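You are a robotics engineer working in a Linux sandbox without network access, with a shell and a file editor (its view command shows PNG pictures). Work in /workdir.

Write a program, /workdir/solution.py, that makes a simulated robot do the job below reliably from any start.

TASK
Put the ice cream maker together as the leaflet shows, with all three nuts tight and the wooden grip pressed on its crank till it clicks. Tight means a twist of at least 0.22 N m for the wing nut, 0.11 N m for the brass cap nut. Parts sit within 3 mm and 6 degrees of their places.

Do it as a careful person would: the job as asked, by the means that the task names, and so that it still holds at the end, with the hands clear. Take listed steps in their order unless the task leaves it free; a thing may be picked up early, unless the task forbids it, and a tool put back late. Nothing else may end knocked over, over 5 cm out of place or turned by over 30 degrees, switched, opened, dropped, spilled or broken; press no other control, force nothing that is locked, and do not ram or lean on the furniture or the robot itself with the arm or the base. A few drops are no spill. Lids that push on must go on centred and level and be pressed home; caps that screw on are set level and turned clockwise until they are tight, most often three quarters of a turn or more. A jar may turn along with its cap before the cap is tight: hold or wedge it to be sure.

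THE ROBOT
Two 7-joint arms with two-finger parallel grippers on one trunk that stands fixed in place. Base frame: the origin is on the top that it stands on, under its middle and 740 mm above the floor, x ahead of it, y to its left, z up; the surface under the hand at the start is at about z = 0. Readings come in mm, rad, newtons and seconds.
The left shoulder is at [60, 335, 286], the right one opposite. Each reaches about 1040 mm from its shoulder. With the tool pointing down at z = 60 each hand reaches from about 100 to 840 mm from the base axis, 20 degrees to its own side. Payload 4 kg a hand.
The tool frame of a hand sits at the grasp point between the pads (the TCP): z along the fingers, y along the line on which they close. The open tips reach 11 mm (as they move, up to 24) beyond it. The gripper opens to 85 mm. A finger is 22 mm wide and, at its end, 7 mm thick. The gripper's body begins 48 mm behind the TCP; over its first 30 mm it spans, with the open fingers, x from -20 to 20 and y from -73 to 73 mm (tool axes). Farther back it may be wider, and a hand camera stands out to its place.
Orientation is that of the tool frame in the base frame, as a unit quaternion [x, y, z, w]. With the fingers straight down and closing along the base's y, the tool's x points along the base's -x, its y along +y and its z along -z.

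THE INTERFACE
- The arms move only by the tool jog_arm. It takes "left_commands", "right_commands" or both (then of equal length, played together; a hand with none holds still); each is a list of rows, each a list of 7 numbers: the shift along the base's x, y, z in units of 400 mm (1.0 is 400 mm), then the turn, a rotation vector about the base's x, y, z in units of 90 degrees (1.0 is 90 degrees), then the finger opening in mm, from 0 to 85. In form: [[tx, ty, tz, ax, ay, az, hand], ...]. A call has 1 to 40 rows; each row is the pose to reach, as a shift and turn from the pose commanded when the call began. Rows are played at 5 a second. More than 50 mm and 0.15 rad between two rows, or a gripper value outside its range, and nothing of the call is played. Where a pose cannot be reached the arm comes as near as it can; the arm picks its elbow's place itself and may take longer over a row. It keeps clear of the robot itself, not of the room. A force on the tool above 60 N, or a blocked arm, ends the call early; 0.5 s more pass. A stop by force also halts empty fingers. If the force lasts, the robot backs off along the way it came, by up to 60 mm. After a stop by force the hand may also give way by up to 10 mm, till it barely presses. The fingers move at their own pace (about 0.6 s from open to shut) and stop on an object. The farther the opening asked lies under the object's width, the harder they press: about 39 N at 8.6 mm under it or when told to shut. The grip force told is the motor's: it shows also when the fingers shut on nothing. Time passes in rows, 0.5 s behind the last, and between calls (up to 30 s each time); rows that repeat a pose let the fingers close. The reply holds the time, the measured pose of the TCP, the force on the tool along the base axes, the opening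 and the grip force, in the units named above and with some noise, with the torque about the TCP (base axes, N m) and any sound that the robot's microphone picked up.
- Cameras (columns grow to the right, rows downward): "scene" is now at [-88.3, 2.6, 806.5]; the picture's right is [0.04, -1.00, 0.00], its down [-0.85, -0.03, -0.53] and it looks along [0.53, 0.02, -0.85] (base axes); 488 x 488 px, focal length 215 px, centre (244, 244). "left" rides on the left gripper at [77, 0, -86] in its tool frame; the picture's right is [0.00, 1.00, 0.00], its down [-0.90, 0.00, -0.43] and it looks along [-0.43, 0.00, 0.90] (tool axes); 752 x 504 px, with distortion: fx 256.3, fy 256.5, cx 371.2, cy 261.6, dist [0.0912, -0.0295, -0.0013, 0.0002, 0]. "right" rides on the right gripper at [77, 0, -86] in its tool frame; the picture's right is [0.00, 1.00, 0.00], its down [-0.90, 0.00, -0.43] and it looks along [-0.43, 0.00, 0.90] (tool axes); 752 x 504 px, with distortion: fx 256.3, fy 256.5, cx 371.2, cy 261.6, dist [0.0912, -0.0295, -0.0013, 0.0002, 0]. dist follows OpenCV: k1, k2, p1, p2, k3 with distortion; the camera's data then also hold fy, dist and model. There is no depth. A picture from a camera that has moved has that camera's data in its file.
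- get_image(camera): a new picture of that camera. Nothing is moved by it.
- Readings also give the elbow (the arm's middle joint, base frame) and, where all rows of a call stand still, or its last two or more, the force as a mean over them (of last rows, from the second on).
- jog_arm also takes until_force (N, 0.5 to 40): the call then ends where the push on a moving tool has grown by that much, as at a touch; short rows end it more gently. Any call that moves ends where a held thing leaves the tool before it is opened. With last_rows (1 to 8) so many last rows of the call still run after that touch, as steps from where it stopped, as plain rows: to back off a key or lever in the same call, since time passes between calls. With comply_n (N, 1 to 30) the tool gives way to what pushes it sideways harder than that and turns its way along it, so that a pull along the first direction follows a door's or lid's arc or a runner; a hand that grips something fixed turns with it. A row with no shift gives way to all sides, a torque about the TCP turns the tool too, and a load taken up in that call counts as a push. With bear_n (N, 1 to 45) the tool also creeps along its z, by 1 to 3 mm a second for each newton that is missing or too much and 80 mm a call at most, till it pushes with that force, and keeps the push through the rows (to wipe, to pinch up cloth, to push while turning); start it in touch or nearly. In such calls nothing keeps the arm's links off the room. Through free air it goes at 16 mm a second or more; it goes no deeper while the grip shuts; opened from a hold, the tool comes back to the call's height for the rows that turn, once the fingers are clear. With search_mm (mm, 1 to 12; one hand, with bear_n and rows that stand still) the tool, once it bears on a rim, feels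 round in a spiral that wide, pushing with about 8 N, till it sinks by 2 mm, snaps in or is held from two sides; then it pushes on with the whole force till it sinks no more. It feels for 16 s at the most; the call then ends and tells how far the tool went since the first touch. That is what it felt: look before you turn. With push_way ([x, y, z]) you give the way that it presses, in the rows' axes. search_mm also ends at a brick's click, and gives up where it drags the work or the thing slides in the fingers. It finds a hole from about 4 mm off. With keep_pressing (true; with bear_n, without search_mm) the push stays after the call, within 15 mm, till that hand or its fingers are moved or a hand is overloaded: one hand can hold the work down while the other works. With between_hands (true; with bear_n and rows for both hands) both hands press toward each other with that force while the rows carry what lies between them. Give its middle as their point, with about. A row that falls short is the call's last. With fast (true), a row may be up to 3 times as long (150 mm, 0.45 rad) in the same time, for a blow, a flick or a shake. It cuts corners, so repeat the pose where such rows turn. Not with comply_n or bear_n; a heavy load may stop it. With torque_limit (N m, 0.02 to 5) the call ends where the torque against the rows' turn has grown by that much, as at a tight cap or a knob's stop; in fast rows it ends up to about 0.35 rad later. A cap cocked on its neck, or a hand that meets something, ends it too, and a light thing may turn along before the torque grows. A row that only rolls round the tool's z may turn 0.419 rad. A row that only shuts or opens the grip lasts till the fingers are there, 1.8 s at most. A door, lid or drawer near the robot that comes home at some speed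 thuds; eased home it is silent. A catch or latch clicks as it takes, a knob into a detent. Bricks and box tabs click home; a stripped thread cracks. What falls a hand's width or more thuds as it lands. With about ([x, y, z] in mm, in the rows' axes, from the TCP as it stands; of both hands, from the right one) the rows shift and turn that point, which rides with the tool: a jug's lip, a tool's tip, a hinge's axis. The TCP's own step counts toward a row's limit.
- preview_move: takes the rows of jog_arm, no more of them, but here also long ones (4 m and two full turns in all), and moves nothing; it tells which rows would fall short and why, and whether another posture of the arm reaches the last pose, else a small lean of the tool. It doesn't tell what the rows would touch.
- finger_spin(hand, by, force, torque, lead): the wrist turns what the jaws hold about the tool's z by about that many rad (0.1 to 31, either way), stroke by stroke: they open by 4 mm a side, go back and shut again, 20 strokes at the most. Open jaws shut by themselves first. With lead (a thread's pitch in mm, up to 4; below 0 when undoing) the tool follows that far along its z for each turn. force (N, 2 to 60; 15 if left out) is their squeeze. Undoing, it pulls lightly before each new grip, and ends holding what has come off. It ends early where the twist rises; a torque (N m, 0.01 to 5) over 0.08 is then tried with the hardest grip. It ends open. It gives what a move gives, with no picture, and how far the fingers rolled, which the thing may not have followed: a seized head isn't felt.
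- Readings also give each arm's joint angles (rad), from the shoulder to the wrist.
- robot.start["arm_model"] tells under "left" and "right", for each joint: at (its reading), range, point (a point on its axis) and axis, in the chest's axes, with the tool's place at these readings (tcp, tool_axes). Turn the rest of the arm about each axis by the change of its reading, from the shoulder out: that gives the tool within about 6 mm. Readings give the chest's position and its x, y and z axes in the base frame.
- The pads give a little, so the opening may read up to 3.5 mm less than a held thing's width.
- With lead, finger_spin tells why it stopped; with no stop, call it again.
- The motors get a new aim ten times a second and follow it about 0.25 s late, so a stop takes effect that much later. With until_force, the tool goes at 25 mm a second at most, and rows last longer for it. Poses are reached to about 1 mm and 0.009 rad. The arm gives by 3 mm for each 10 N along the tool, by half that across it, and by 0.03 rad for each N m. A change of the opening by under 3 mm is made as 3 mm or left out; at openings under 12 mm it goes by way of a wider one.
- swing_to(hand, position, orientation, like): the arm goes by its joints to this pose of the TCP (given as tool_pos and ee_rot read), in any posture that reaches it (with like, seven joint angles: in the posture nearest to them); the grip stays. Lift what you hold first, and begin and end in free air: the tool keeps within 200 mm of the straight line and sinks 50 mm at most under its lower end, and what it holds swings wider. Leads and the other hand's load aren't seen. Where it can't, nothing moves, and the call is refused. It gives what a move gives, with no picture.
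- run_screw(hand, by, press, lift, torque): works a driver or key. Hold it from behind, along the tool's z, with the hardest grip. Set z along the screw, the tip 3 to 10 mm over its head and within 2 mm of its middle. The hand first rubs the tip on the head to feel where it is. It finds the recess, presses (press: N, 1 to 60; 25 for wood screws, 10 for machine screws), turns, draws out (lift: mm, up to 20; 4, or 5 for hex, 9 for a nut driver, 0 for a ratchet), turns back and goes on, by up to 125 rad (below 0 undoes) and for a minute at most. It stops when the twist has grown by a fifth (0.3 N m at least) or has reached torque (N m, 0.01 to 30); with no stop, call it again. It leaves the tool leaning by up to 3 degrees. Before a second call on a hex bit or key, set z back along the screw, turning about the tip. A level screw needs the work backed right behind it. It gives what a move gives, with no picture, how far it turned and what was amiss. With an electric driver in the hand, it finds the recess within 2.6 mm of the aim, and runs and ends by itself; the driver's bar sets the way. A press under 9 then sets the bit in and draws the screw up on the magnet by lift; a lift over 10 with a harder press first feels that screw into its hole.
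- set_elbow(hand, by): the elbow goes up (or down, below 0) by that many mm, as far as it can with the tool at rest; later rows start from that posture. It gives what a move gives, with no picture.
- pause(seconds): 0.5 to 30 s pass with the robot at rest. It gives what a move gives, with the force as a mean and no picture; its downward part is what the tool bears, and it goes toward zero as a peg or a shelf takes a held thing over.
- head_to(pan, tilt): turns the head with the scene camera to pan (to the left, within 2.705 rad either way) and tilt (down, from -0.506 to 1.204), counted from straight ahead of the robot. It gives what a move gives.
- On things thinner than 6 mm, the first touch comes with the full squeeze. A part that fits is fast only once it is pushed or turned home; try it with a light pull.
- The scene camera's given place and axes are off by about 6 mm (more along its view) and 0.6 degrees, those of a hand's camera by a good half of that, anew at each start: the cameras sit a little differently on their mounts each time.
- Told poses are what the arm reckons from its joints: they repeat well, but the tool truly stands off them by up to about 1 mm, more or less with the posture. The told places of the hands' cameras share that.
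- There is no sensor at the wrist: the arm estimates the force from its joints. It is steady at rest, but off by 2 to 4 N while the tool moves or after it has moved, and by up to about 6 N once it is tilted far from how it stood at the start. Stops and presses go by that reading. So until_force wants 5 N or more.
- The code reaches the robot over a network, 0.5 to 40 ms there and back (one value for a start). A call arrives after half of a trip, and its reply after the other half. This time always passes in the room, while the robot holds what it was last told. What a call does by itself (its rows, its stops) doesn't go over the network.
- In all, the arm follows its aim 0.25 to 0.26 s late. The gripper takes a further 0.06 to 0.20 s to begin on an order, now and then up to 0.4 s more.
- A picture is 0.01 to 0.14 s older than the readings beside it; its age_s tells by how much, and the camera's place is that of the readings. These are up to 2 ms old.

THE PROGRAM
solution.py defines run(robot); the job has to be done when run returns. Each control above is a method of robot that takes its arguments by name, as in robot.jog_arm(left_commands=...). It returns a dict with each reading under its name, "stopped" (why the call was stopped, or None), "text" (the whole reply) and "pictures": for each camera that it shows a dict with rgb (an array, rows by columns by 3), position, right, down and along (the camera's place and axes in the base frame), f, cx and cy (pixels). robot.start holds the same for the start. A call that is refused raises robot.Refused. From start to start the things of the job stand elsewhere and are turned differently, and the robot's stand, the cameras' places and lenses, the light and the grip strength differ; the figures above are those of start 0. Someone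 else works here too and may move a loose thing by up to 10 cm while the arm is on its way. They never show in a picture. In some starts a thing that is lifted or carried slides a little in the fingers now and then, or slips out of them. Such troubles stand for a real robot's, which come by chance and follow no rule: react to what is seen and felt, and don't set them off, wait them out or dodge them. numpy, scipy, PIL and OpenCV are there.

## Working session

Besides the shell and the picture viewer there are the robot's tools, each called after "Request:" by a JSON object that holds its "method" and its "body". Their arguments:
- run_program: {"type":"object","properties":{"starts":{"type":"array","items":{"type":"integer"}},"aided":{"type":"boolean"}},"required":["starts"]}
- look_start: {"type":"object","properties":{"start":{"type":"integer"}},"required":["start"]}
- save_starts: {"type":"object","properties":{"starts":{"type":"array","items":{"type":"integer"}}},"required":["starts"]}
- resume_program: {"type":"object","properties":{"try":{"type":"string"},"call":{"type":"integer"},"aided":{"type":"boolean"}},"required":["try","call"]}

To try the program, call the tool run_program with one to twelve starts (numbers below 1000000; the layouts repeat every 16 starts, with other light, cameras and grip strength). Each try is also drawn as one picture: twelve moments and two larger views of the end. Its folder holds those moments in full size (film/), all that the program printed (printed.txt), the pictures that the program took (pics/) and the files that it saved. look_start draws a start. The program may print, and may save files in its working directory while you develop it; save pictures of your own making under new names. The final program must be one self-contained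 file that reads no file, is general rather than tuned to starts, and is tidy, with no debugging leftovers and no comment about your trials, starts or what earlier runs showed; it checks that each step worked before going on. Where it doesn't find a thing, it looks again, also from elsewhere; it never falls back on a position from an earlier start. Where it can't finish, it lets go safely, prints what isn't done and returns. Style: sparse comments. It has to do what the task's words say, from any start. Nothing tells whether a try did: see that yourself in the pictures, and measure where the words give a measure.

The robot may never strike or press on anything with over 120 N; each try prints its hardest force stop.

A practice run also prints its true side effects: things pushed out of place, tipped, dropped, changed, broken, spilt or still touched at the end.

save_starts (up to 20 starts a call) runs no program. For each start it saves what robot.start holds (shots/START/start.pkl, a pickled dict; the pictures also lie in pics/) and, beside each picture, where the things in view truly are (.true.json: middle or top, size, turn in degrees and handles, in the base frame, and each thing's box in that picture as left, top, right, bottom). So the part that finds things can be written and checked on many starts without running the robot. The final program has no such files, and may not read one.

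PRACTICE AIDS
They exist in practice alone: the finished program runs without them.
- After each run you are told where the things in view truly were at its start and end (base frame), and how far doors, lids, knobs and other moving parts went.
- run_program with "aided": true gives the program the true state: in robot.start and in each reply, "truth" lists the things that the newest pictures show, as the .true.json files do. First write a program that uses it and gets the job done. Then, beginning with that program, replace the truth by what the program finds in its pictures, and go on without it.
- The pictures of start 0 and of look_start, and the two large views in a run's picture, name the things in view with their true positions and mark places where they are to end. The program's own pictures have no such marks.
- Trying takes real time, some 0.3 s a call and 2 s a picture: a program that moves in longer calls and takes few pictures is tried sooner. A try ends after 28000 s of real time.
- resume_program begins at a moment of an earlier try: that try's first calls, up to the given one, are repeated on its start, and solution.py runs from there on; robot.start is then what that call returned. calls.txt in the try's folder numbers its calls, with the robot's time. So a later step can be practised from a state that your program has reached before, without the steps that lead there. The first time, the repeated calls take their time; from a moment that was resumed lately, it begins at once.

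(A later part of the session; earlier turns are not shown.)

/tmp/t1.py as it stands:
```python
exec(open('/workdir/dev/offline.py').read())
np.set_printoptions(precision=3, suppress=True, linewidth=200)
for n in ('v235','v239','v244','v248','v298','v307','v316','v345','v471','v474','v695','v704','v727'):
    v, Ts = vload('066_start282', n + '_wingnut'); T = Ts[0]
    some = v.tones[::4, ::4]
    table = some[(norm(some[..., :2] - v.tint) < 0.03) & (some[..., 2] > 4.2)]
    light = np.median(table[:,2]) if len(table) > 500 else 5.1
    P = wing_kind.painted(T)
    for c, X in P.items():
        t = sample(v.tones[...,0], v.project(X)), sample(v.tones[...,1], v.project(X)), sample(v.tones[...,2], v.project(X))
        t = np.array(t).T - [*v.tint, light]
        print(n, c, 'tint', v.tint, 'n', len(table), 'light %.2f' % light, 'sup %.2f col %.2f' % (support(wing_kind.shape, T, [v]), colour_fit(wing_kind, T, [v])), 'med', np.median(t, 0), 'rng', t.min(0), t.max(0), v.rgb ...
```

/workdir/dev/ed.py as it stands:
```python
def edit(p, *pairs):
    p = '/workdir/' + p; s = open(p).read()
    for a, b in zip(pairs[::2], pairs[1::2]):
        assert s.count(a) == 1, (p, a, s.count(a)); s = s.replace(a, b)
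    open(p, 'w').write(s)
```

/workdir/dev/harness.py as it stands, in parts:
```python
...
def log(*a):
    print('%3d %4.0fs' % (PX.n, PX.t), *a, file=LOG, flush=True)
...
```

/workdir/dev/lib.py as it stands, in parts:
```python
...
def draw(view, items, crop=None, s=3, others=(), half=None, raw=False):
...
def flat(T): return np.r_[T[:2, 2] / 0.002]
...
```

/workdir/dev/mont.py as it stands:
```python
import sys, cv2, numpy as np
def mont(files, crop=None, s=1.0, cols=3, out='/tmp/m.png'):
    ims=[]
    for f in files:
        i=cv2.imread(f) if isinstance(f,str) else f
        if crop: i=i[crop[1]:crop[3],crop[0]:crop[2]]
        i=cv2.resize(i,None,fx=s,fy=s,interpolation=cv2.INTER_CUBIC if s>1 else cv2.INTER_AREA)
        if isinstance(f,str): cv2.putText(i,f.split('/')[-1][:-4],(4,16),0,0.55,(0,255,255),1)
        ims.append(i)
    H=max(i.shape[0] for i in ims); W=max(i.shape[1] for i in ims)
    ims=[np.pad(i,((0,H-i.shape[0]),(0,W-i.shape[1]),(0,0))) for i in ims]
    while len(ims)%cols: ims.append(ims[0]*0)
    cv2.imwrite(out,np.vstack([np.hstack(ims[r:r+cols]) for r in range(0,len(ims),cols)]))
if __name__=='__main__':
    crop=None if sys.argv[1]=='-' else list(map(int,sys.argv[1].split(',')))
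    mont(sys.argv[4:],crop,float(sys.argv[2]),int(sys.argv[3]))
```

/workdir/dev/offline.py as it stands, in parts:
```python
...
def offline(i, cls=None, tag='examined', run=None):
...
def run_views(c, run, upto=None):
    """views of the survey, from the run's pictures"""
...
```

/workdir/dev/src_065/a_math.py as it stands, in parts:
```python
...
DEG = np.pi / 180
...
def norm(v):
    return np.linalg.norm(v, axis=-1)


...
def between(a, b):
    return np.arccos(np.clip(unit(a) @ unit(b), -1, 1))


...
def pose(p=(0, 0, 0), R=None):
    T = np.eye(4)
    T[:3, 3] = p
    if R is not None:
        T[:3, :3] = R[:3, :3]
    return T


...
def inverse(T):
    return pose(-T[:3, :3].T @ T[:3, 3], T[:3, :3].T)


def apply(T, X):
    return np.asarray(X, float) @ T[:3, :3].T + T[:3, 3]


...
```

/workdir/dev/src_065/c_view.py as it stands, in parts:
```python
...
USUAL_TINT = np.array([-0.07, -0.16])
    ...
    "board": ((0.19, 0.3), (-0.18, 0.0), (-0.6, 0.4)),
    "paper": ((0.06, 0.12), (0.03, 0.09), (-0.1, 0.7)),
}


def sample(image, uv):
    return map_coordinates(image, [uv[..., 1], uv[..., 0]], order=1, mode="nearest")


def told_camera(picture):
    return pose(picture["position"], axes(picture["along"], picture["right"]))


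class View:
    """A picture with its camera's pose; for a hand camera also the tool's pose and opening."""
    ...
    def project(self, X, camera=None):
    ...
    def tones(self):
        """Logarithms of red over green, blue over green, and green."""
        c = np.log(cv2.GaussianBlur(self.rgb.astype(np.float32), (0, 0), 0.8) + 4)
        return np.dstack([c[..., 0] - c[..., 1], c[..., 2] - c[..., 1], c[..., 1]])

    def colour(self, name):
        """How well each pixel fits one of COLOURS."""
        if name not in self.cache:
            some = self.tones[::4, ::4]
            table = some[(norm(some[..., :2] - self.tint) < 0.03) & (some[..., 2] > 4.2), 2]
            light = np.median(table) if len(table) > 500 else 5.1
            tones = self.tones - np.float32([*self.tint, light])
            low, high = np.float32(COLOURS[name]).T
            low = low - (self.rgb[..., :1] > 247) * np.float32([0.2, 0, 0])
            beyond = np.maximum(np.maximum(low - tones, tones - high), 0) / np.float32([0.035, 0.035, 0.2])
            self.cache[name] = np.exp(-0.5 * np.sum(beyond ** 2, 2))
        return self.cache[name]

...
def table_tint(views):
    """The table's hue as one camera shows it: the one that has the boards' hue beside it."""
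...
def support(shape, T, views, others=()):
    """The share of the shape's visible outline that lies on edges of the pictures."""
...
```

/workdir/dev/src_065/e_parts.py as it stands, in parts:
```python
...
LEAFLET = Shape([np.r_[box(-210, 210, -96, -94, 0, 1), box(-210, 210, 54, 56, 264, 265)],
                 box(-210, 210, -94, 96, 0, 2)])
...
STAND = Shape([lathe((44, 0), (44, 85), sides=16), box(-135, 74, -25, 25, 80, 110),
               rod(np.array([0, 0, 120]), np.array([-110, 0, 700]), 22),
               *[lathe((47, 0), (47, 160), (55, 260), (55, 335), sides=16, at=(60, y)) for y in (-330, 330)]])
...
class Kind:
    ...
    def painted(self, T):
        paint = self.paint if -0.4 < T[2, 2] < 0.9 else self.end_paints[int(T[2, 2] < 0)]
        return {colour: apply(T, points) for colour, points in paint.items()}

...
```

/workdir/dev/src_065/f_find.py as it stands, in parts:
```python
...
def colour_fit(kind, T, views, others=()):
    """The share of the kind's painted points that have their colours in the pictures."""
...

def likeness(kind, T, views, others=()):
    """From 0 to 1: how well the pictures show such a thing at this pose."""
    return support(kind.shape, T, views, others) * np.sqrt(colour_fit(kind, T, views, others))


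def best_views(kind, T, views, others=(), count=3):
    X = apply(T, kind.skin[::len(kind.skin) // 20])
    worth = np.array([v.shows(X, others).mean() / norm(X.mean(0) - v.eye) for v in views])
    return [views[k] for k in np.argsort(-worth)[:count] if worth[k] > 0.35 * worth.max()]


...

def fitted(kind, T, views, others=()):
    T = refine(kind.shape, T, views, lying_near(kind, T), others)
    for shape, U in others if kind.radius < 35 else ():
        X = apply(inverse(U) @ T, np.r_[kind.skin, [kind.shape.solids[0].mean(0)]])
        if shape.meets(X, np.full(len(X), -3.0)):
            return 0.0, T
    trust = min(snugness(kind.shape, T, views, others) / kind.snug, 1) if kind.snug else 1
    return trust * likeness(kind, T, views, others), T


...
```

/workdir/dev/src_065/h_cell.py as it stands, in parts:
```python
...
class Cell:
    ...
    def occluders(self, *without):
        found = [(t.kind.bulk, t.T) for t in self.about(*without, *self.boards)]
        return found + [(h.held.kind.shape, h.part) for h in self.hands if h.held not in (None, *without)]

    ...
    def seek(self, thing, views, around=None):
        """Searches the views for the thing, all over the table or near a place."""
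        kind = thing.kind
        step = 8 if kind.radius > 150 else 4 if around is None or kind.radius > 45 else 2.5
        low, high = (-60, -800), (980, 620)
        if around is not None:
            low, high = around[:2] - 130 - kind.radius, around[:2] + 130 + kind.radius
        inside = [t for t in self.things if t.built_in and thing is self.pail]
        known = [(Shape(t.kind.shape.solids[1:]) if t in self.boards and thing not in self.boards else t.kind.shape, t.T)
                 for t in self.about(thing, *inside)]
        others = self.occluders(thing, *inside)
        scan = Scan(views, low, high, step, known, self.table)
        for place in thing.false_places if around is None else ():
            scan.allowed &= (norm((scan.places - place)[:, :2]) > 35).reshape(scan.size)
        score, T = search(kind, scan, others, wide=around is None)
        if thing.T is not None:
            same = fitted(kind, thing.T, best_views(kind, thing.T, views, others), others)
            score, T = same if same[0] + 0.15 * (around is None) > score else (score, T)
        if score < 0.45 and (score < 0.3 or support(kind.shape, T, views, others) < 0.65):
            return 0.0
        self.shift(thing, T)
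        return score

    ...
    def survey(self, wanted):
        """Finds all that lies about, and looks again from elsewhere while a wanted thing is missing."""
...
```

```bash
cd /workdir; ls shots | tr '\n' ' '; ls shots/1000 shots/1000/pics; cat dev/lib.py | head -30
```

```text
0 1 10 1000 1001 1002 1003 1004 1005 1006 1007 1008 1009 1010 1011 1012 1013 1014 1015 1016 1017 1018 1019 11 12 13 14 15 16 17 18 19 2 20 21 22 23 24 25 26 27 28 29 3 30 31 32 34 39 4 48 5 6 7 8 9 shots/1000:
pics
start.pkl

shots/1000/pics:
000_left.json
000_left.png
000_left.true.json
000_right.json
000_right.png
000_right.true.json
000_scene.json
000_scene.png
000_scene.true.json
import glob, pickle, json, sys, os, time
for _f in sorted(glob.glob(os.environ.get('SRC', '/workdir/src') + '/*.py')):
    exec(compile(open(_f).read(), _f, 'exec'))
sys.path.insert(0, '/workdir/dev')
from mont import mont
np.set_printoptions(precision=2, suppress=True, linewidth=200)

def draw(view, items, crop=None, s=3, others=(), half=None, raw=False):
    if crop is None and half:
        c = view.project(apply(items[0][1], (items[0][0].points.max(0)+items[0][0].points.min(0))/2)); crop = [int(c[0]-half), int(c[1]-half), int(c[0]+half), int(c[1]+half)]
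    if crop is None: crop = [0, 0, *view.size]
    M = np.array([[s, 0, -s*crop[0]+(s-1)/2], [0, s, -s*crop[1]+(s-1)/2]], float)
    im = cv2.warpAffine(view.rgb[..., ::-1], M, (int(s*(crop[2]-crop[0])), int(s*(crop[3]-crop[1]))), flags=cv2.INTER_CUBIC)
    if raw: return im
    for k, (shape, T) in enumerate(items):
        X, uv, n = view.contour(shape, T, others, step=max(1.0, 5/s))
        for u in uv @ M[:, :2].T + M[:, 2]:
            cv2.circle(im, tuple((u*16).astype(int).tolist()), 14, [(255,255,0),(255,0,255),(0,255,255),(0,0,255)][k%4], -1, cv2.LINE_AA, 4)
    return im

_m = {}
def loadv(run, name, hand=None):
    z = pickle.load(open(f'/workdir/runs/{run}/{name}.pkl', 'rb')); p = z['pic']; r = z['read']
    cam = told_camera(p)
    h = hand or min(HANDS, key=lambda h: norm(cam[:3, 3] - r[h + '_tool_pos']))
    if (run, h) not in _m:
        vs = []
        for f in sorted(glob.glob(f'/workdir/runs/{run}/pics/*_{h}.png'))[:5]:
            q = json.load(open(f[:-3] + 'json')); q['rgb'] = cv2.imread(f)[..., ::-1].copy(); vs.append(View(q, np.eye(4)))
        _m[run, h] = finger_mount(vs)
```

Request:
{"method": "save_starts", "body": {"starts": [1020,1021,1022,1023,1024,1025,1026,1027,1028,1029,1030,1031,1032,1033,1034,1035,1036,1037,1038,1039]}}

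```text
shots/1020: start.pkl, pics/000_scene.true.json, pics/000_right.true.json, pics/000_left.true.json
shots/1021: start.pkl, pics/000_scene.true.json, pics/000_right.true.json, pics/000_left.true.json
shots/1022: start.pkl, pics/000_scene.true.json, pics/000_right.true.json, pics/000_left.true.json
shots/1023: start.pkl, pics/000_scene.true.json, pics/000_right.true.json, pics/000_left.true.json
shots/1024: start.pkl, pics/000_scene.true.json, pics/000_right.true.json, pics/000_left.true.json
shots/1025: start.pkl, pics/000_scene.true.json, pics/000_right.true.json, pics/000_left.true.json
shots/1026: start.pkl, pics/000_scene.true.json, pics/000_right.true.json, pics/000_left.true.json
shots/1027: start.pkl, pics/000_scene.true.json, pics/000_right.true.json, pics/000_left.true.json
shots/1028: start.pkl, pics/000_scene.true.json, pics/000_right.true.json, pics/000_left.true.json
shots/1029: start.pkl, pics/000_scene.true.json, pics/000_right.true.json, pics/000_left.true.json
shots/1030: start.pkl, pics/000_scene.true.json, pics/000_right.true.json, pics/000_left.true.json
shots/1031: start.pkl, pics/000_scene.true.json, pics/000_right.true.json, pics/000_left.true.json
shots/1032: start.pkl, pics/000_scene.true.json, pics/000_right.true.json, pics/000_left.true.json
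shots/1033: start.pkl, pics/000_scene.true.json, pics/000_right.true.json, pics/000_left.true.json
shots/1034: start.pkl, pics/000_scene.true.json, pics/000_right.true.json, pics/000_left.true.json
shots/1035: start.pkl, pics/000_scene.true.json, pics/000_right.true.json, pics/000_left.true.json
shots/1036: start.pkl, pics/000_scene.true.json, pics/000_right.true.json, pics/000_left.true.json
shots/1037: start.pkl, pics/000_scene.true.json, pics/000_right.true.json, pics/000_left.true.json
shots/1038: start.pkl, pics/000_scene.true.json, pics/000_right.true.json, pics/000_left.true.json
shots/1039: start.pkl, pics/000_scene.true.json, pics/000_right.true.json, pics/000_left.true.json
```

Request:
{"method": "save_starts", "body": {"starts": [1040,1041,1042,1043,1044,1045,1046,1047,1048,1049,1050,1051,1052,1053,1054,1055,1056,1057,1058,1059]}}

```text
shots/1040: start.pkl, pics/000_scene.true.json, pics/000_right.true.json, pics/000_left.true.json
shots/1041: start.pkl, pics/000_scene.true.json, pics/000_right.true.json, pics/000_left.true.json
shots/1042: start.pkl, pics/000_scene.true.json, pics/000_right.true.json, pics/000_left.true.json
shots/1043: start.pkl, pics/000_scene.true.json, pics/000_right.true.json, pics/000_left.true.json
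shots/1044: start.pkl, pics/000_scene.true.json, pics/000_right.true.json, pics/000_left.true.json
shots/1045: start.pkl, pics/000_scene.true.json, pics/000_right.true.json, pics/000_left.true.json
shots/1046: start.pkl, pics/000_scene.true.json, pics/000_right.true.json, pics/000_left.true.json
shots/1047: start.pkl, pics/000_scene.true.json, pics/000_right.true.json, pics/000_left.true.json
shots/1048: start.pkl, pics/000_scene.true.json, pics/000_right.true.json, pics/000_left.true.json
shots/1049: start.pkl, pics/000_scene.true.json, pics/000_right.true.json, pics/000_left.true.json
shots/1050: start.pkl, pics/000_scene.true.json, pics/000_right.true.json, pics/000_left.true.json
shots/1051: start.pkl, pics/000_scene.true.json, pics/000_right.true.json, pics/000_left.true.json
shots/1052: start.pkl, pics/000_scene.true.json, pics/000_right.true.json, pics/000_left.true.json
shots/1053: start.pkl, pics/000_scene.true.json, pics/000_right.true.json, pics/000_left.true.json
shots/1054: start.pkl, pics/000_scene.true.json, pics/000_right.true.json, pics/000_left.true.json
shots/1055: start.pkl, pics/000_scene.true.json, pics/000_right.true.json, pics/000_left.true.json
shots/1056: start.pkl, pics/000_scene.true.json, pics/000_right.true.json, pics/000_left.true.json
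shots/1057: start.pkl, pics/000_scene.true.json, pics/000_right.true.json, pics/000_left.true.json
shots/1058: start.pkl, pics/000_scene.true.json, pics/000_right.true.json, pics/000_left.true.json
shots/1059: start.pkl, pics/000_scene.true.json, pics/000_right.true.json, pics/000_left.true.json
```

Request:
{"method": "save_starts", "body": {"starts": [1060,1061,1062,1063,1064,1065,1066,1067,1068,1069,1070,1071,1072,1073,1074,1075,1076,1077,1078,1079]}}

```text
shots/1060: start.pkl, pics/000_scene.true.json, pics/000_right.true.json, pics/000_left.true.json
shots/1061: start.pkl, pics/000_scene.true.json, pics/000_right.true.json, pics/000_left.true.json
shots/1062: start.pkl, pics/000_scene.true.json, pics/000_right.true.json, pics/000_left.true.json
shots/1063: start.pkl, pics/000_scene.true.json, pics/000_right.true.json, pics/000_left.true.json
shots/1064: start.pkl, pics/000_scene.true.json, pics/000_right.true.json, pics/000_left.true.json
shots/1065: start.pkl, pics/000_scene.true.json, pics/000_right.true.json, pics/000_left.true.json
shots/1066: start.pkl, pics/000_scene.true.json, pics/000_right.true.json, pics/000_left.true.json
shots/1067: start.pkl, pics/000_scene.true.json, pics/000_right.true.json, pics/000_left.true.json
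shots/1068: start.pkl, pics/000_scene.true.json, pics/000_right.true.json, pics/000_left.true.json
shots/1069: start.pkl, pics/000_scene.true.json, pics/000_right.true.json, pics/000_left.true.json
shots/1070: start.pkl, pics/000_scene.true.json, pics/000_right.true.json, pics/000_left.true.json
shots/1071: start.pkl, pics/000_scene.true.json, pics/000_right.true.json, pics/000_left.true.json
shots/1072: start.pkl, pics/000_scene.true.json, pics/000_right.true.json, pics/000_left.true.json
shots/1073: start.pkl, pics/000_scene.true.json, pics/000_right.true.json, pics/000_left.true.json
shots/1074: start.pkl, pics/000_scene.true.json, pics/000_right.true.json, pics/000_left.true.json
shots/1075: start.pkl, pics/000_scene.true.json, pics/000_right.true.json, pics/000_left.true.json
shots/1076: start.pkl, pics/000_scene.true.json, pics/000_right.true.json, pics/000_left.true.json
shots/1077: start.pkl, pics/000_scene.true.json, pics/000_right.true.json, pics/000_left.true.json
shots/1078: start.pkl, pics/000_scene.true.json, pics/000_right.true.json, pics/000_left.true.json
shots/1079: start.pkl, pics/000_scene.true.json, pics/000_right.true.json, pics/000_left.true.json
```

```bash
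cd /workdir && cat > dev/tcast.py <<'E'
exec(open('/workdir/dev/offline.py').read())
rows = []
for i in sorted(int(x) for x in os.listdir('/workdir/shots')):
    if i < int(sys.argv[1]): continue
    st = pickle.load(open(f'/workdir/shots/{i}/start.pkl', 'rb')); out = []
    for k in ('left', 'right', 'scene'):
        p = st['pictures'][k]; v = View(p, told_camera(p), robot=[(STAND, np.eye(4))]); t = table_tint([v])
        some = v.tones[::2, ::2]; m = (norm(some[..., :2] - t) < 0.03)
        g = cv2.cvtColor(v.rgb, cv2.COLOR_RGB2GRAY).astype(np.float32); flat = cv2.erode(np.uint8(norm(v.tones[..., :2] - t) < 0.04), np.ones((7, 7))) > 0
        noise = np.median(np.abs(g - cv2.blur(g, (5, 5)))[flat]) if flat.any() else -1
        out.append((*t, np.exp(np.median(some[m][:, 2])), m.mean(), (v.rgb.max(2) > 250).mean(), noise))
    rows.append((i, np.array(out)))
pickle.dump(rows, open('/tmp/cast.pkl', 'wb'))
for i, o in rows:
    if norm(o[:2, :2] - USUAL_TINT).max() > 0.12 or o[:2, 2].min() < 130 or o[:2, 2].max() > 225 or o[:2,5].max() > 2: print(i, i % 16, ' | '.join('%.2f %.2f L%3.0f a%.2f c%.2f n%.1f' % tuple(r) for r in o))
A = np.array([o for _, o in rows]); print(len(A)); print(np.percentile(A[:, :2].reshape(-1, 6), [0, 5, 50, 95, 100], axis=0))
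E
python3 dev/tcast.py 1000
```

```text
1005 13 -0.01 -0.16 L228 a0.15 c0.48 n0.8 | -0.01 -0.14 L208 a0.13 c0.13 n0.8 | -0.03 -0.12 L149 a0.09 c0.01 n1.4
1006 14 -0.13 -0.08 L177 a0.19 c0.00 n0.8 | -0.05 -0.14 L108 a0.24 c0.00 n0.7 | -0.06 -0.13 L101 a0.12 c0.00 n0.7
1007 15 -0.07 -0.13 L158 a0.22 c0.00 n1.2 | -0.01 -0.17 L122 a0.24 c0.00 n1.1 | -0.04 -0.15 L102 a0.14 c0.00 n1.2
1030 6 -0.06 -0.20 L135 a0.23 c0.00 n0.7 | -0.05 -0.20 L124 a0.31 c0.00 n0.6 | -0.07 -0.18 L114 a0.13 c0.00 n1.6
1033 9 0.01 -0.26 L141 a0.23 c0.00 n0.7 | 0.02 -0.27 L117 a0.13 c0.00 n1.5 | -0.05 -0.21 L110 a0.12 c0.01 n0.8
1036 12 -0.03 -0.18 L177 a0.13 c0.00 n0.6 | -0.02 -0.19 L125 a0.18 c0.00 n0.8 | -0.05 -0.18 L124 a0.11 c0.01 n1.0
1053 13 -0.01 -0.24 L147 a0.15 c0.00 n0.6 | 0.04 -0.28 L135 a0.14 c0.02 n1.1 | -0.00 -0.27 L119 a0.11 c0.01 n0.6
1058 2 -0.03 -0.20 L131 a0.22 c0.00 n0.6 | 0.01 -0.23 L117 a0.20 c0.00 n0.5 | -0.01 -0.20 L110 a0.16 c0.01 n0.7
1059 3 0.03 -0.23 L148 a0.15 c0.00 n1.6 | -0.02 -0.19 L177 a0.13 c0.10 n0.7 | -0.00 -0.20 L120 a0.18 c0.00 n0.6
1069 13 -0.07 -0.16 L176 a0.16 c0.01 n1.1 | -0.07 -0.18 L120 a0.23 c0.00 n1.4 | -0.09 -0.13 L118 a0.12 c0.01 n1.4
1070 14 -0.07 -0.13 L157 a0.17 c0.00 n1.0 | -0.01 -0.16 L128 a0.19 c0.03 n0.5 | -0.06 -0.16 L113 a0.15 c0.01 n1.0
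1073 1 -0.06 -0.16 L115 a0.15 c0.00 n0.6 | -0.04 -0.15 L160 a0.11 c0.00 n0.6 | -0.03 -0.19 L128 a0.08 c0.00 n1.4
80
[[ -0.14  -0.28 107.99   0.06   0.     0.48]
 [ -0.11  -0.23 127.86   0.1    0.     0.56]
 [ -0.04  -0.16 167.72   0.16   0.     0.84]
 [  0.01  -0.11 210.12   0.24   0.14   1.48]
 [  0.04  -0.06 228.1    0.31   0.48   1.56]]
```

```bash
cd /workdir && cat > /tmp/t2.py <<'E'
exec(open('/workdir/dev/offline.py').read())
np.set_printoptions(precision=2, suppress=True, linewidth=200)
K = dict(wingnut=wing_kind, capnut=cap_kind, grip=grip_kind, crank=crank_kind, lid=lid_kind)
fs = []
for spec in sys.argv[1:]:
    r, n, k = spec.split('/')
    f = sorted(glob.glob(f'/workdir/runs/0[56]*_start{r}/{n}_{k}.pkl'))[-1]; fs.append(f[:-3] + 'jpg')
    z = pickle.load(open(f, 'rb')); v = View(z[0], z[1], z[2], z[5], [(STAND, np.eye(4))], z[3]); T = z[4][0]; kind = K[k]
    some = v.tones[::4, ::4]
    table = some[(norm(some[..., :2] - v.tint) < 0.03) & (some[..., 2] > 4.2)]
    light = np.median(table[:,2]) if len(table) > 500 else 5.1
    for c, X in kind.painted(T).items():
        t = np.array([sample(v.tones[...,j], v.project(X)) for j in range(3)]).T - [*v.tint, light]
        print(spec, c, 'light %.2f' % light, 'sup %.2f col %.2f' % (support(kind.shape, T, [v]), colour_fit(kind, T, [v])), 'med', np.median(t, 0), 'rng', t.min(0), t.max(0))
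os.system('python3 /workdir/dev/mont.py - 0.4 6 ' + ' '.join(fs))
E
python3 /tmp/t2.py 201/v654/crank 108/v808/crank 201/v552/crank 252/v545/crank 214/v602/crank 226/v566/lid 282/v150/lid 269/v706/grip 262/v932/grip 223/v779/grip 201/v883/grip 134/v126/capnut
```

```text
201/v654/crank dark light 5.10 sup 0.88 col 0.02 med [0.08 0.16 0.26] rng [ 0.07 -0.05  0.04] [0.21 0.18 0.44]
108/v808/crank dark light 4.77 sup 0.90 col 0.08 med [0.08 0.18 0.11] rng [ 0.07 -0.06 -0.49] [0.24 0.19 0.16]
201/v552/crank dark light 5.43 sup 0.85 col 0.14 med [0.07 0.17 0.01] rng [ 0.07  0.15 -0.56] [0.08 0.17 0.11]
252/v545/crank dark light 5.29 sup 0.89 col 0.16 med [ 0.08  0.16 -0.1 ] rng [ 0.08 -0.05 -0.65] [ 0.23  0.16 -0.04]
214/v602/crank dark light 5.14 sup 0.83 col 0.34 med [ 0.08  0.16 -0.21] rng [ 0.07 -0.06 -0.85] [ 0.22  0.16 -0.14]
226/v566/lid bright light 5.18 sup 0.73 col 0.14 med [ 0.03  0.12 -0.89] rng [-0.05  0.03 -2.28] [ 0.07  0.32 -0.09]
282/v150/lid bright light 5.34 sup 0.89 col 0.36 med [0.06 0.05 0.19] rng [0.06 0.01 0.02] [0.18 0.13 0.22]
269/v706/grip beech light 5.38 sup 0.88 col 0.51 med [ 0.16 -0.13  0.07] rng [ 0.09 -0.32 -0.51] [ 0.28 -0.06  0.14]
262/v932/grip beech light 5.45 sup 0.86 col 0.18 med [ 0.32 -0.35 -0.55] rng [ 0.08 -0.37 -0.8 ] [0.37 0.05 0.1 ]
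223/v779/grip beech light 5.37 sup 0.87 col 0.20 med [ 0.34 -0.34 -0.62] rng [ 0.07 -0.41 -0.84] [0.39 0.01 0.15]
201/v883/grip beech light 5.47 sup 0.90 col 0.21 med [0.08 0.02 0.09] rng [ 0.08 -0.25  0.05] [0.12 0.1  0.09]Traceback (most recent call last):
  File "/tmp/t2.py", line 7, in <module>
    f = sorted(glob.glob(f'/workdir/runs/0[56]*_start{r}/{n}_{k}.pkl'))[-1]; fs.append(f[:-3] + 'jpg')
        ~~~~~~~~~~~~~~~~~~~~~~~~~~~~~~~~~~~~~~~~~~~~~~~~~~~~~~~~~~~~~~~^^^^
IndexError: list index out of range
```

View /tmp/m.png

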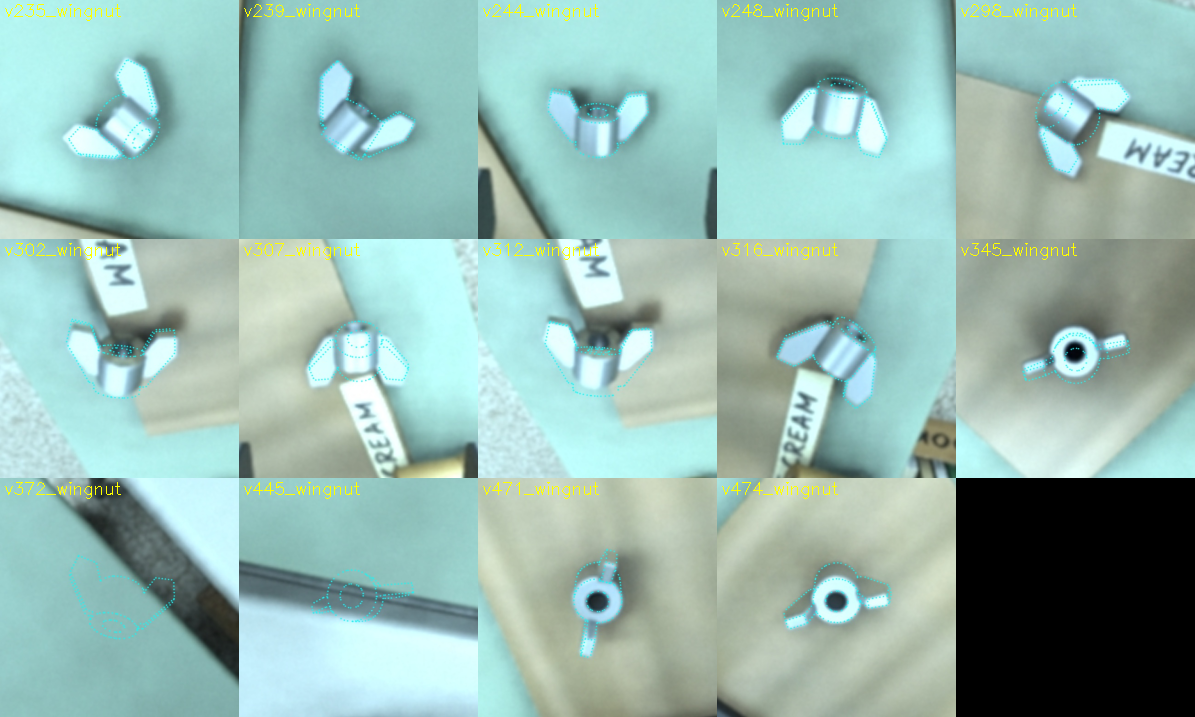

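```bash
cd /workdir && python3 - <<'E'
exec(open('dev/ed.py').read())
edit('src/c_view.py', '''            low = low - (self.rgb[..., :1] > 247) * np.float32([0.2, 0, 0])
''', '''            # A clipped channel only bounds the hue from one side.
            red, green, blue = np.split(np.float32(0.2) * (self.rgb > 247), 3, 2)
            low = low - red * np.float32([1, 0, 0])
            if name in SHINY:
                low, high = low - blue * np.float32([0, 1, 0]), high + green * np.float32([1, 1, 0])
''', '''    "paper": ((0.06, 0.12), (0.03, 0.09), (-0.1, 0.7)),
}
''', '''    "paper": ((0.06, 0.12), (0.03, 0.09), (-0.1, 0.7)),
}
SHINY = ("steel", "dull", "bright")
''')
edit('src/f_find.py', '''def likeness(kind, T, views, others=()):
    """From 0 to 1: how well the pictures show such a thing at this pose."""
    return support(kind.shape, T, views, others) * np.sqrt(colour_fit(kind, T, views, others))
''', '''def likeness(kind, T, views, others=(), glare=0.0):
    """From 0 to 1: how well the pictures show such a thing at this pose; glare is the worth of its outline alone."""
    return support(kind.shape, T, views, others) * max(np.sqrt(colour_fit(kind, T, views, others)), glare)
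''', 'def fitted(kind, T, views, others=()):', 'def fitted(kind, T, views, others=(), glare=0.0):',
'return trust * likeness(kind, T, views, others), T', 'return trust * likeness(kind, T, views, others, glare), T')
edit('src/h_cell.py', 'same = fitted(kind, thing.T, best_views(kind, thing.T, views, others), others)',
 'same = fitted(kind, thing.T, best_views(kind, thing.T, views, others), others, glare=0.4)')
E
python3 /tmp/t1.py | cut -c1-110
cat > dev/tsurvey2.py <<'E'
exec(open('/workdir/dev/offline.py').read())
for run in sys.argv[1:]:
    run = run.rstrip('/'); i = 16 + int(run.split('start')[1]) % 16
    c = offline(i, Job, 's0', run); true = pickle.load(open('/workdir/dev/settled%d.pkl' % (i > 23), 'rb'))[i]
    views, scene = run_views(c, run)
    for t in c.things: t.T = None
    c.overview = lambda k: (views, scene); c.table = None; t0 = time.time(); out = []
    try: c.survey([])
    except Trouble as e: out.append(str(e))
    for t in c.things:
        if t.T is None: out.append(t.kind.name + ':NONE'); continue
        d, U = min(((norm(apply(U, t.kind.shape.middle) - t.middle), U) for u, U in zip(c.things, true) if u.kind is t.kind), key=lambda x: x[0])
        s = likeness(t.kind, t.T, best_views(t.kind, t.T, views, c.occluders(t)), c.occluders(t))
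        if s < 0.5 or d > 6 or between(U[:3, 2], t.T[:3, 2]) > 0.25: out.append('%s %.2f' % (t.kind.name[:4], s) + (' !!%.0f/%.0f' % (d, between(U[:3, 2], t.T[:3, 2]) / DEG) if d > 6 or between(U[:3, 2], t.T[:3, 2]) > 0.25 else ''))
    print(run[-12:], i % 16, '%.0fs' % (time.time() - t0), ' '.join(out), flush=True)
E
export OMP_NUM_THREADS=1 OPENBLAS_NUM_THREADS=1; (SRC=/workdir/dev/src_065 python3 dev/tsurvey2.py runs/066_start28* & python3 dev/tsurvey2.py runs/066_start28* > /tmp/b.txt; wait); echo new; cat /tmp/b.txt; python3 - <<'E'
import pickle
s=pickle.load(open('/workdir/runs/066_start282/state_s0.pkl','rb')); print([h[2] for h in s['hands']])
E
```

```text
v235 dull tint [-0.295 -0.015] n 11967 light 5.38 sup 0.73 col 0.88 med [0.089 0.022 0.163] rng [0.063 0.015 0
v239 dull tint [-0.295 -0.015] n 8519 light 5.27 sup 0.75 col 0.75 med [0.069 0.069 0.227] rng [0.058 0.014 0.
v244 steel tint [-0.295 -0.015] n 9319 light 5.42 sup 0.80 col 0.77 med [0.062 0.079 0.034] rng [ 0.046  0.015
v248 steel tint [-0.295 -0.015] n 6221 light 5.30 sup 0.68 col 0.92 med [0.149 0.016 0.251] rng [0.113 0.014 0
v298 dull tint [-0.295 -0.015] n 8490 light 5.37 sup 0.68 col 0.86 med [0.106 0.021 0.184] rng [0.063 0.014 0.
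v307 dull tint [-0.295 -0.015] n 5178 light 5.52 sup 0.66 col 0.92 med [0.157 0.015 0.031] rng [ 0.102  0.013 
v316 steel tint [-0.295 -0.015] n 3568 light 5.38 sup 0.83 col 0.91 med [0.063 0.119 0.042] rng [ 0.06   0.093
v345 steel tint [-0.295 -0.015] n 6329 light 5.44 sup 0.46 col 0.45 med [ 0.135  0.026 -0.153] rng [ 0.081  0.
v471 steel tint [-0.295 -0.015] n 8638 light 5.49 sup 0.83 col 0.93 med [ 0.068  0.118 -0.069] rng [ 0.062  0.
v474 steel tint [-0.295 -0.015] n 8324 light 5.49 sup 0.87 col 0.92 med [0.132 0.016 0.069] rng [ 0.072  0.015
v695 steel tint [-0.295 -0.015] n 8371 light 5.33 sup 0.86 col 0.92 med [0.063 0.121 0.107] rng [0.055 0.056 0
v704 steel tint [-0.295 -0.015] n 11354 light 5.30 sup 0.74 col 0.69 med [0.132 0.022 0.239] rng [ 0.055  0.01
v727 steel tint [-0.295 -0.015] n 12659 light 5.35 sup 0.82 col 0.94 med [0.064 0.118 0.062] rng [ 0.059  0.01
066_start280 8 34s 
066_start282 10 59s lid:NONE wing 0.45
066_start283 11 34s 
new
066_start280 8 34s 
066_start282 10 33s 
066_start283 11 35s 
[array([-0.12, -0.12]), array([-0.295, -0.015])]
```

```bash
cd /workdir && python3 - <<'E'
exec(open('dev/ed.py').read())
edit('dev/tsurvey2.py', '''    for t in c.things: t.T = None
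''', '''    if os.environ.get('GAIN'):
        g = np.array(eval(os.environ['GAIN'])); some = np.concatenate([v.tones[::4, ::4][norm(v.tones[::4, ::4, :2] - v.tint) < 0.03][:, 2] for v in views]); g = g[:3] * g[3] / np.exp(np.median(some))
        views = [View({**v.picture, 'rgb': np.uint8(np.clip(v.rgb * g, 0, 255))}, v.camera, v.tool, v.width, v.robot, v.tint) for v in views]
        for side in {id(v.tint) for v in views}:
            own = [v for v in views if id(v.tint) == side]; tint = table_tint(own)
            if norm(tint - own[0].tint - np.log(g[[0, 2]] / g[1])) > 0.02: print('tint off', tint - own[0].tint - np.log(g[[0, 2]] / g[1]))
            for k, v in enumerate(views):
                if any(v is o for o in own): views[k] = View(v.picture, v.camera, v.tool, v.width, v.robot, tint)
    for t in c.things: t.T = None
''')
E
export OMP_NUM_THREADS=1 OPENBLAS_NUM_THREADS=1; R="runs/064_start241 runs/064_start243 runs/065_start265 runs/066_start276"
(for G in "1.2,1,0.88,200" "1.2,1,0.88,150" "1,1,1,100"; do echo $G; GAIN=$G python3 dev/tsurvey2.py $R; done > /tmp/a.txt 2>&1 &
for G in "0.8,1,1.15,215" "0.88,1,0.88,200" "1.1,1,1.12,200"; do echo $G; GAIN=$G python3 dev/tsurvey2.py $R; done > /tmp/b.txt 2>&1; wait); cat /tmp/a.txt /tmp/b.txt
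```

```text
1.2,1,0.88,200
064_start241 1 35s leaf 0.53 !!90/0
064_start243 3 36s leaf 0.70 !!11/0
065_start265 9 34s 
066_start276 4 34s can 0.92 !!7/0
1.2,1,0.88,150
064_start241 1 35s 
064_start243 3 35s 
065_start265 9 34s cap  0.70 !!2/89 wing 0.73 !!6/37
066_start276 4 35s can 0.91 !!7/0
1,1,1,100
064_start241 1 36s 
064_start243 3 35s 
065_start265 9 34s wing 0.76 !!6/37
066_start276 4 35s can 0.92 !!7/0
0.8,1,1.15,215
064_start241 1 35s wing 0.75 !!2/34 wing 0.73 !!2/28
064_start243 3 36s 
065_start265 9 34s wing 0.71 !!6/37
066_start276 4 33s can 0.92 !!7/0
0.88,1,0.88,200
064_start241 1 36s 
064_start243 3 35s leaf 0.47
065_start265 9 36s cap  0.69 !!2/89 wing 0.74 !!6/37
066_start276 4 36s 
1.1,1,1.12,200
064_start241 1 36s wing 0.73 !!2/33 wing 0.73 !!5/35
064_start243 3 34s 
065_start265 9 34s wing 0.75 !!6/37
066_start276 4 35s 
```

```bash
cd /workdir && cat > /tmp/t3.py <<'E'
exec(open('/workdir/dev/offline.py').read())
out = []
for run in sorted(glob.glob('/workdir/runs/06*_start*')):
    i = 16 + int(run.split('start')[1]) % 16
    if not os.path.exists(run + '/state_s0.pkl'): continue
    true = pickle.load(open('/workdir/dev/settled%d.pkl' % (i > 23), 'rb'))[i][1]
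    tr = [t for k in ('scene', 'left', 'right') for t in json.load(open(f'/workdir/shots/{i}/pics/000_{k}.true.json')) if 'leaflet' in t['name']][0] if 0 else None
    r = []
    for tag in ('s0', 's10'):
        if os.path.exists(run + f'/state_{tag}.pkl'):
            T = pickle.load(open(run + f'/state_{tag}.pkl', 'rb'))['things'][1][0]
            r.append('%.0f' % norm(apply(T, LEAFLET.points) - apply(true, LEAFLET.points)).max())
    out.append(run[-3:] + ':' + '/'.join(r))
print(' '.join(out))
E
python3 /tmp/t3.py; python3 - <<'E'
import json
d=json.load(open('/workdir/shots/20/pics/000_scene.true.json'))
d = d if isinstance(d, list) else d.get('things', d)
print([t for t in d if 'leaflet' in t['name']])
E
grep -E "SWING|REFUSED|ROUTE" runs/066_start276/log.txt | cut -c1-170
```

```text
196:2 201:54/3 202:14/14 207:1 208:4/4 211:2/2 212:1 213:1/3 214:2 216:1/1 220:3/3 223:1/2 226:2 228:3/3 230:4/4 234:2/3 235:1/1 237:0/2 241:2/2 242:1/1 243:24/24 247:2/2 252:3/3 254:1/1 256:3/3 261:3/2 262:2 265:2/2 269:1/1 271:2/2 262:3/4 269:1/1 276:2/2 280:1/1 282:2/3 283:1/3
[{'name': 'ice cream maker leaflet', 'centre': [376.0, -483.0, 133.0], 'size': [420.0, 193.0, 265.0], 'yaw': 135.0, 'tilt': 0, 'foot_top_z': [0.0, 265.0], 'box': [331, 159, 488, 283]}]
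 52  158s ROUTE right can [206, 376, 369, 369] 0.2s
 87  236s ROUTE right dasher [93, 362, 426, 379] 0.3s
133  315s ROUTE right lid [95, 265, 334, 284] 0.1s
172  386s ROUTE right frame [95, 205, 324, 274] 0.1s
251  546s ROUTE left wing nut [78, 248, 313, 263] 0.1s
389  908s ROUTE left wing nut [77, 297, 313, 263] 0.1s
495 1278s ROUTE right crank [84, 134, 325, 275] 0.1s
538 1352s ROUTE right cap nut [86, 196, 336, 286] 0.1s
652 1777s ROUTE right grip [113, 113, 367, 317] 0.1s
```

View /workdir/runs/066_start276/film.png

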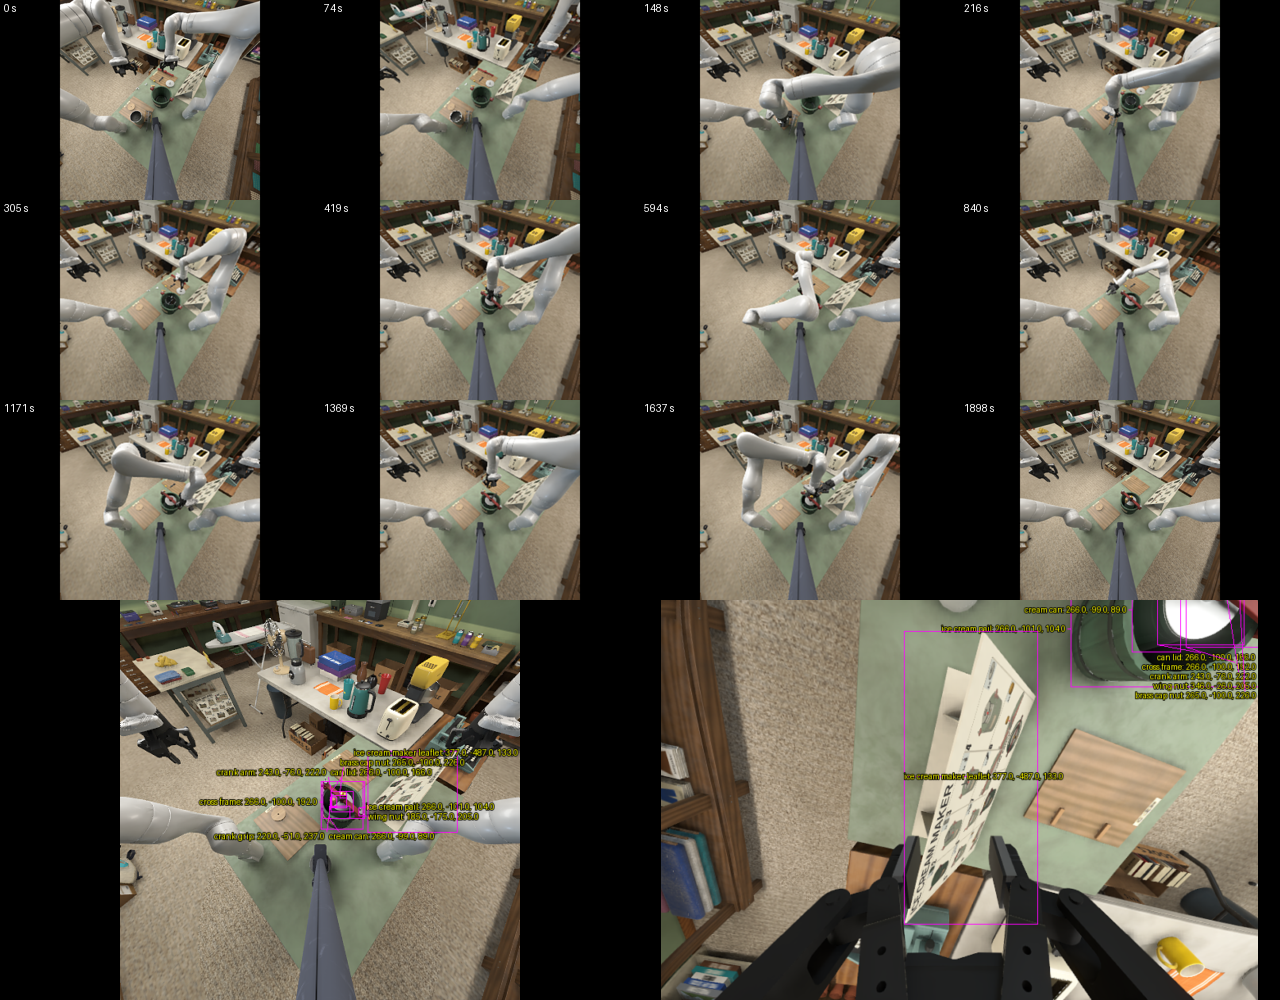

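```bash
cd /workdir && cat > /tmp/t4.py <<'E'
exec(open('/workdir/dev/offline.py').read())
ims = []
for run in sys.argv[1:]:
    i = 16 + int(run.split('start')[1]) % 16
    c = offline(i, Job, 's0', run); true = pickle.load(open('/workdir/dev/settled%d.pkl' % (i > 23), 'rb'))[i][1]
    views, scene = run_views(c, run); T = c.leaflet.T; others = c.occluders(c.leaflet); allv = [*views, scene]
    some = best_views(leaflet_kind, T, allv, others)
    print(run, 'err', (inverse(true) @ T)[:3, 3], [allv.index(v) for v in some], 'found %.2f %.2f' % (support(LEAFLET, T, some, others), colour_fit(leaflet_kind, T, some, others)), 'true %.2f %.2f' % (support(LEAFLET, true, some, others), colour_fit(leaflet_kind, true, some, others)))
    for k in (0, 1):
        c.leaflet.T = None; c.things[0].T = c.things[0].T
        print('  seek', c.seek(c.leaflet, allv), c.leaflet.T is not None and (inverse(true) @ c.leaflet.T)[:3, 3]); SHINY = (*SHINY, 'paper') if k == 0 else SHINY[:3]
        for v in allv: v.cache.clear()
    ims += [cv2.resize(draw(v, [(LEAFLET, T), (LEAFLET, true)], s=1), (440, 295)) for v in (some + some)[:3]]
cv2.imwrite('/tmp/m.png', np.vstack([np.hstack(ims[k:k + 3]) for k in range(0, len(ims), 3)]))
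E
python3 /tmp/t4.py runs/060_start201 runs/060_start202 runs/064_start243
```

```text
runs/060_start201 err [53.51 -1.82 -0.05] [0, 2, 7] found 0.75 0.56 true 0.90 0.62
  seek 0.5585138935028138 [53.51 -1.82 -0.05]
  seek 0.8760475348500716 [ 1.43 -2.22  1.11]
runs/060_start202 err [ 0.89 -6.58 -0.14] [2, 0, 7] found 0.70 0.63 true 0.92 0.64
  seek 0.5594211839208916 [ 0.77 -6.56 -0.14]
  seek 0.7867733213682858 [-0.44 -0.4   0.22]
runs/064_start243 err [  1.15 -11.69  -0.79] [2, 0, 7] found 0.66 0.62 true 0.85 0.58
  seek 0.5178984689251016 [  1.15 -11.69  -0.79]
  seek 0.6899675534003555 [-0.71 -1.25 -0.17]
```

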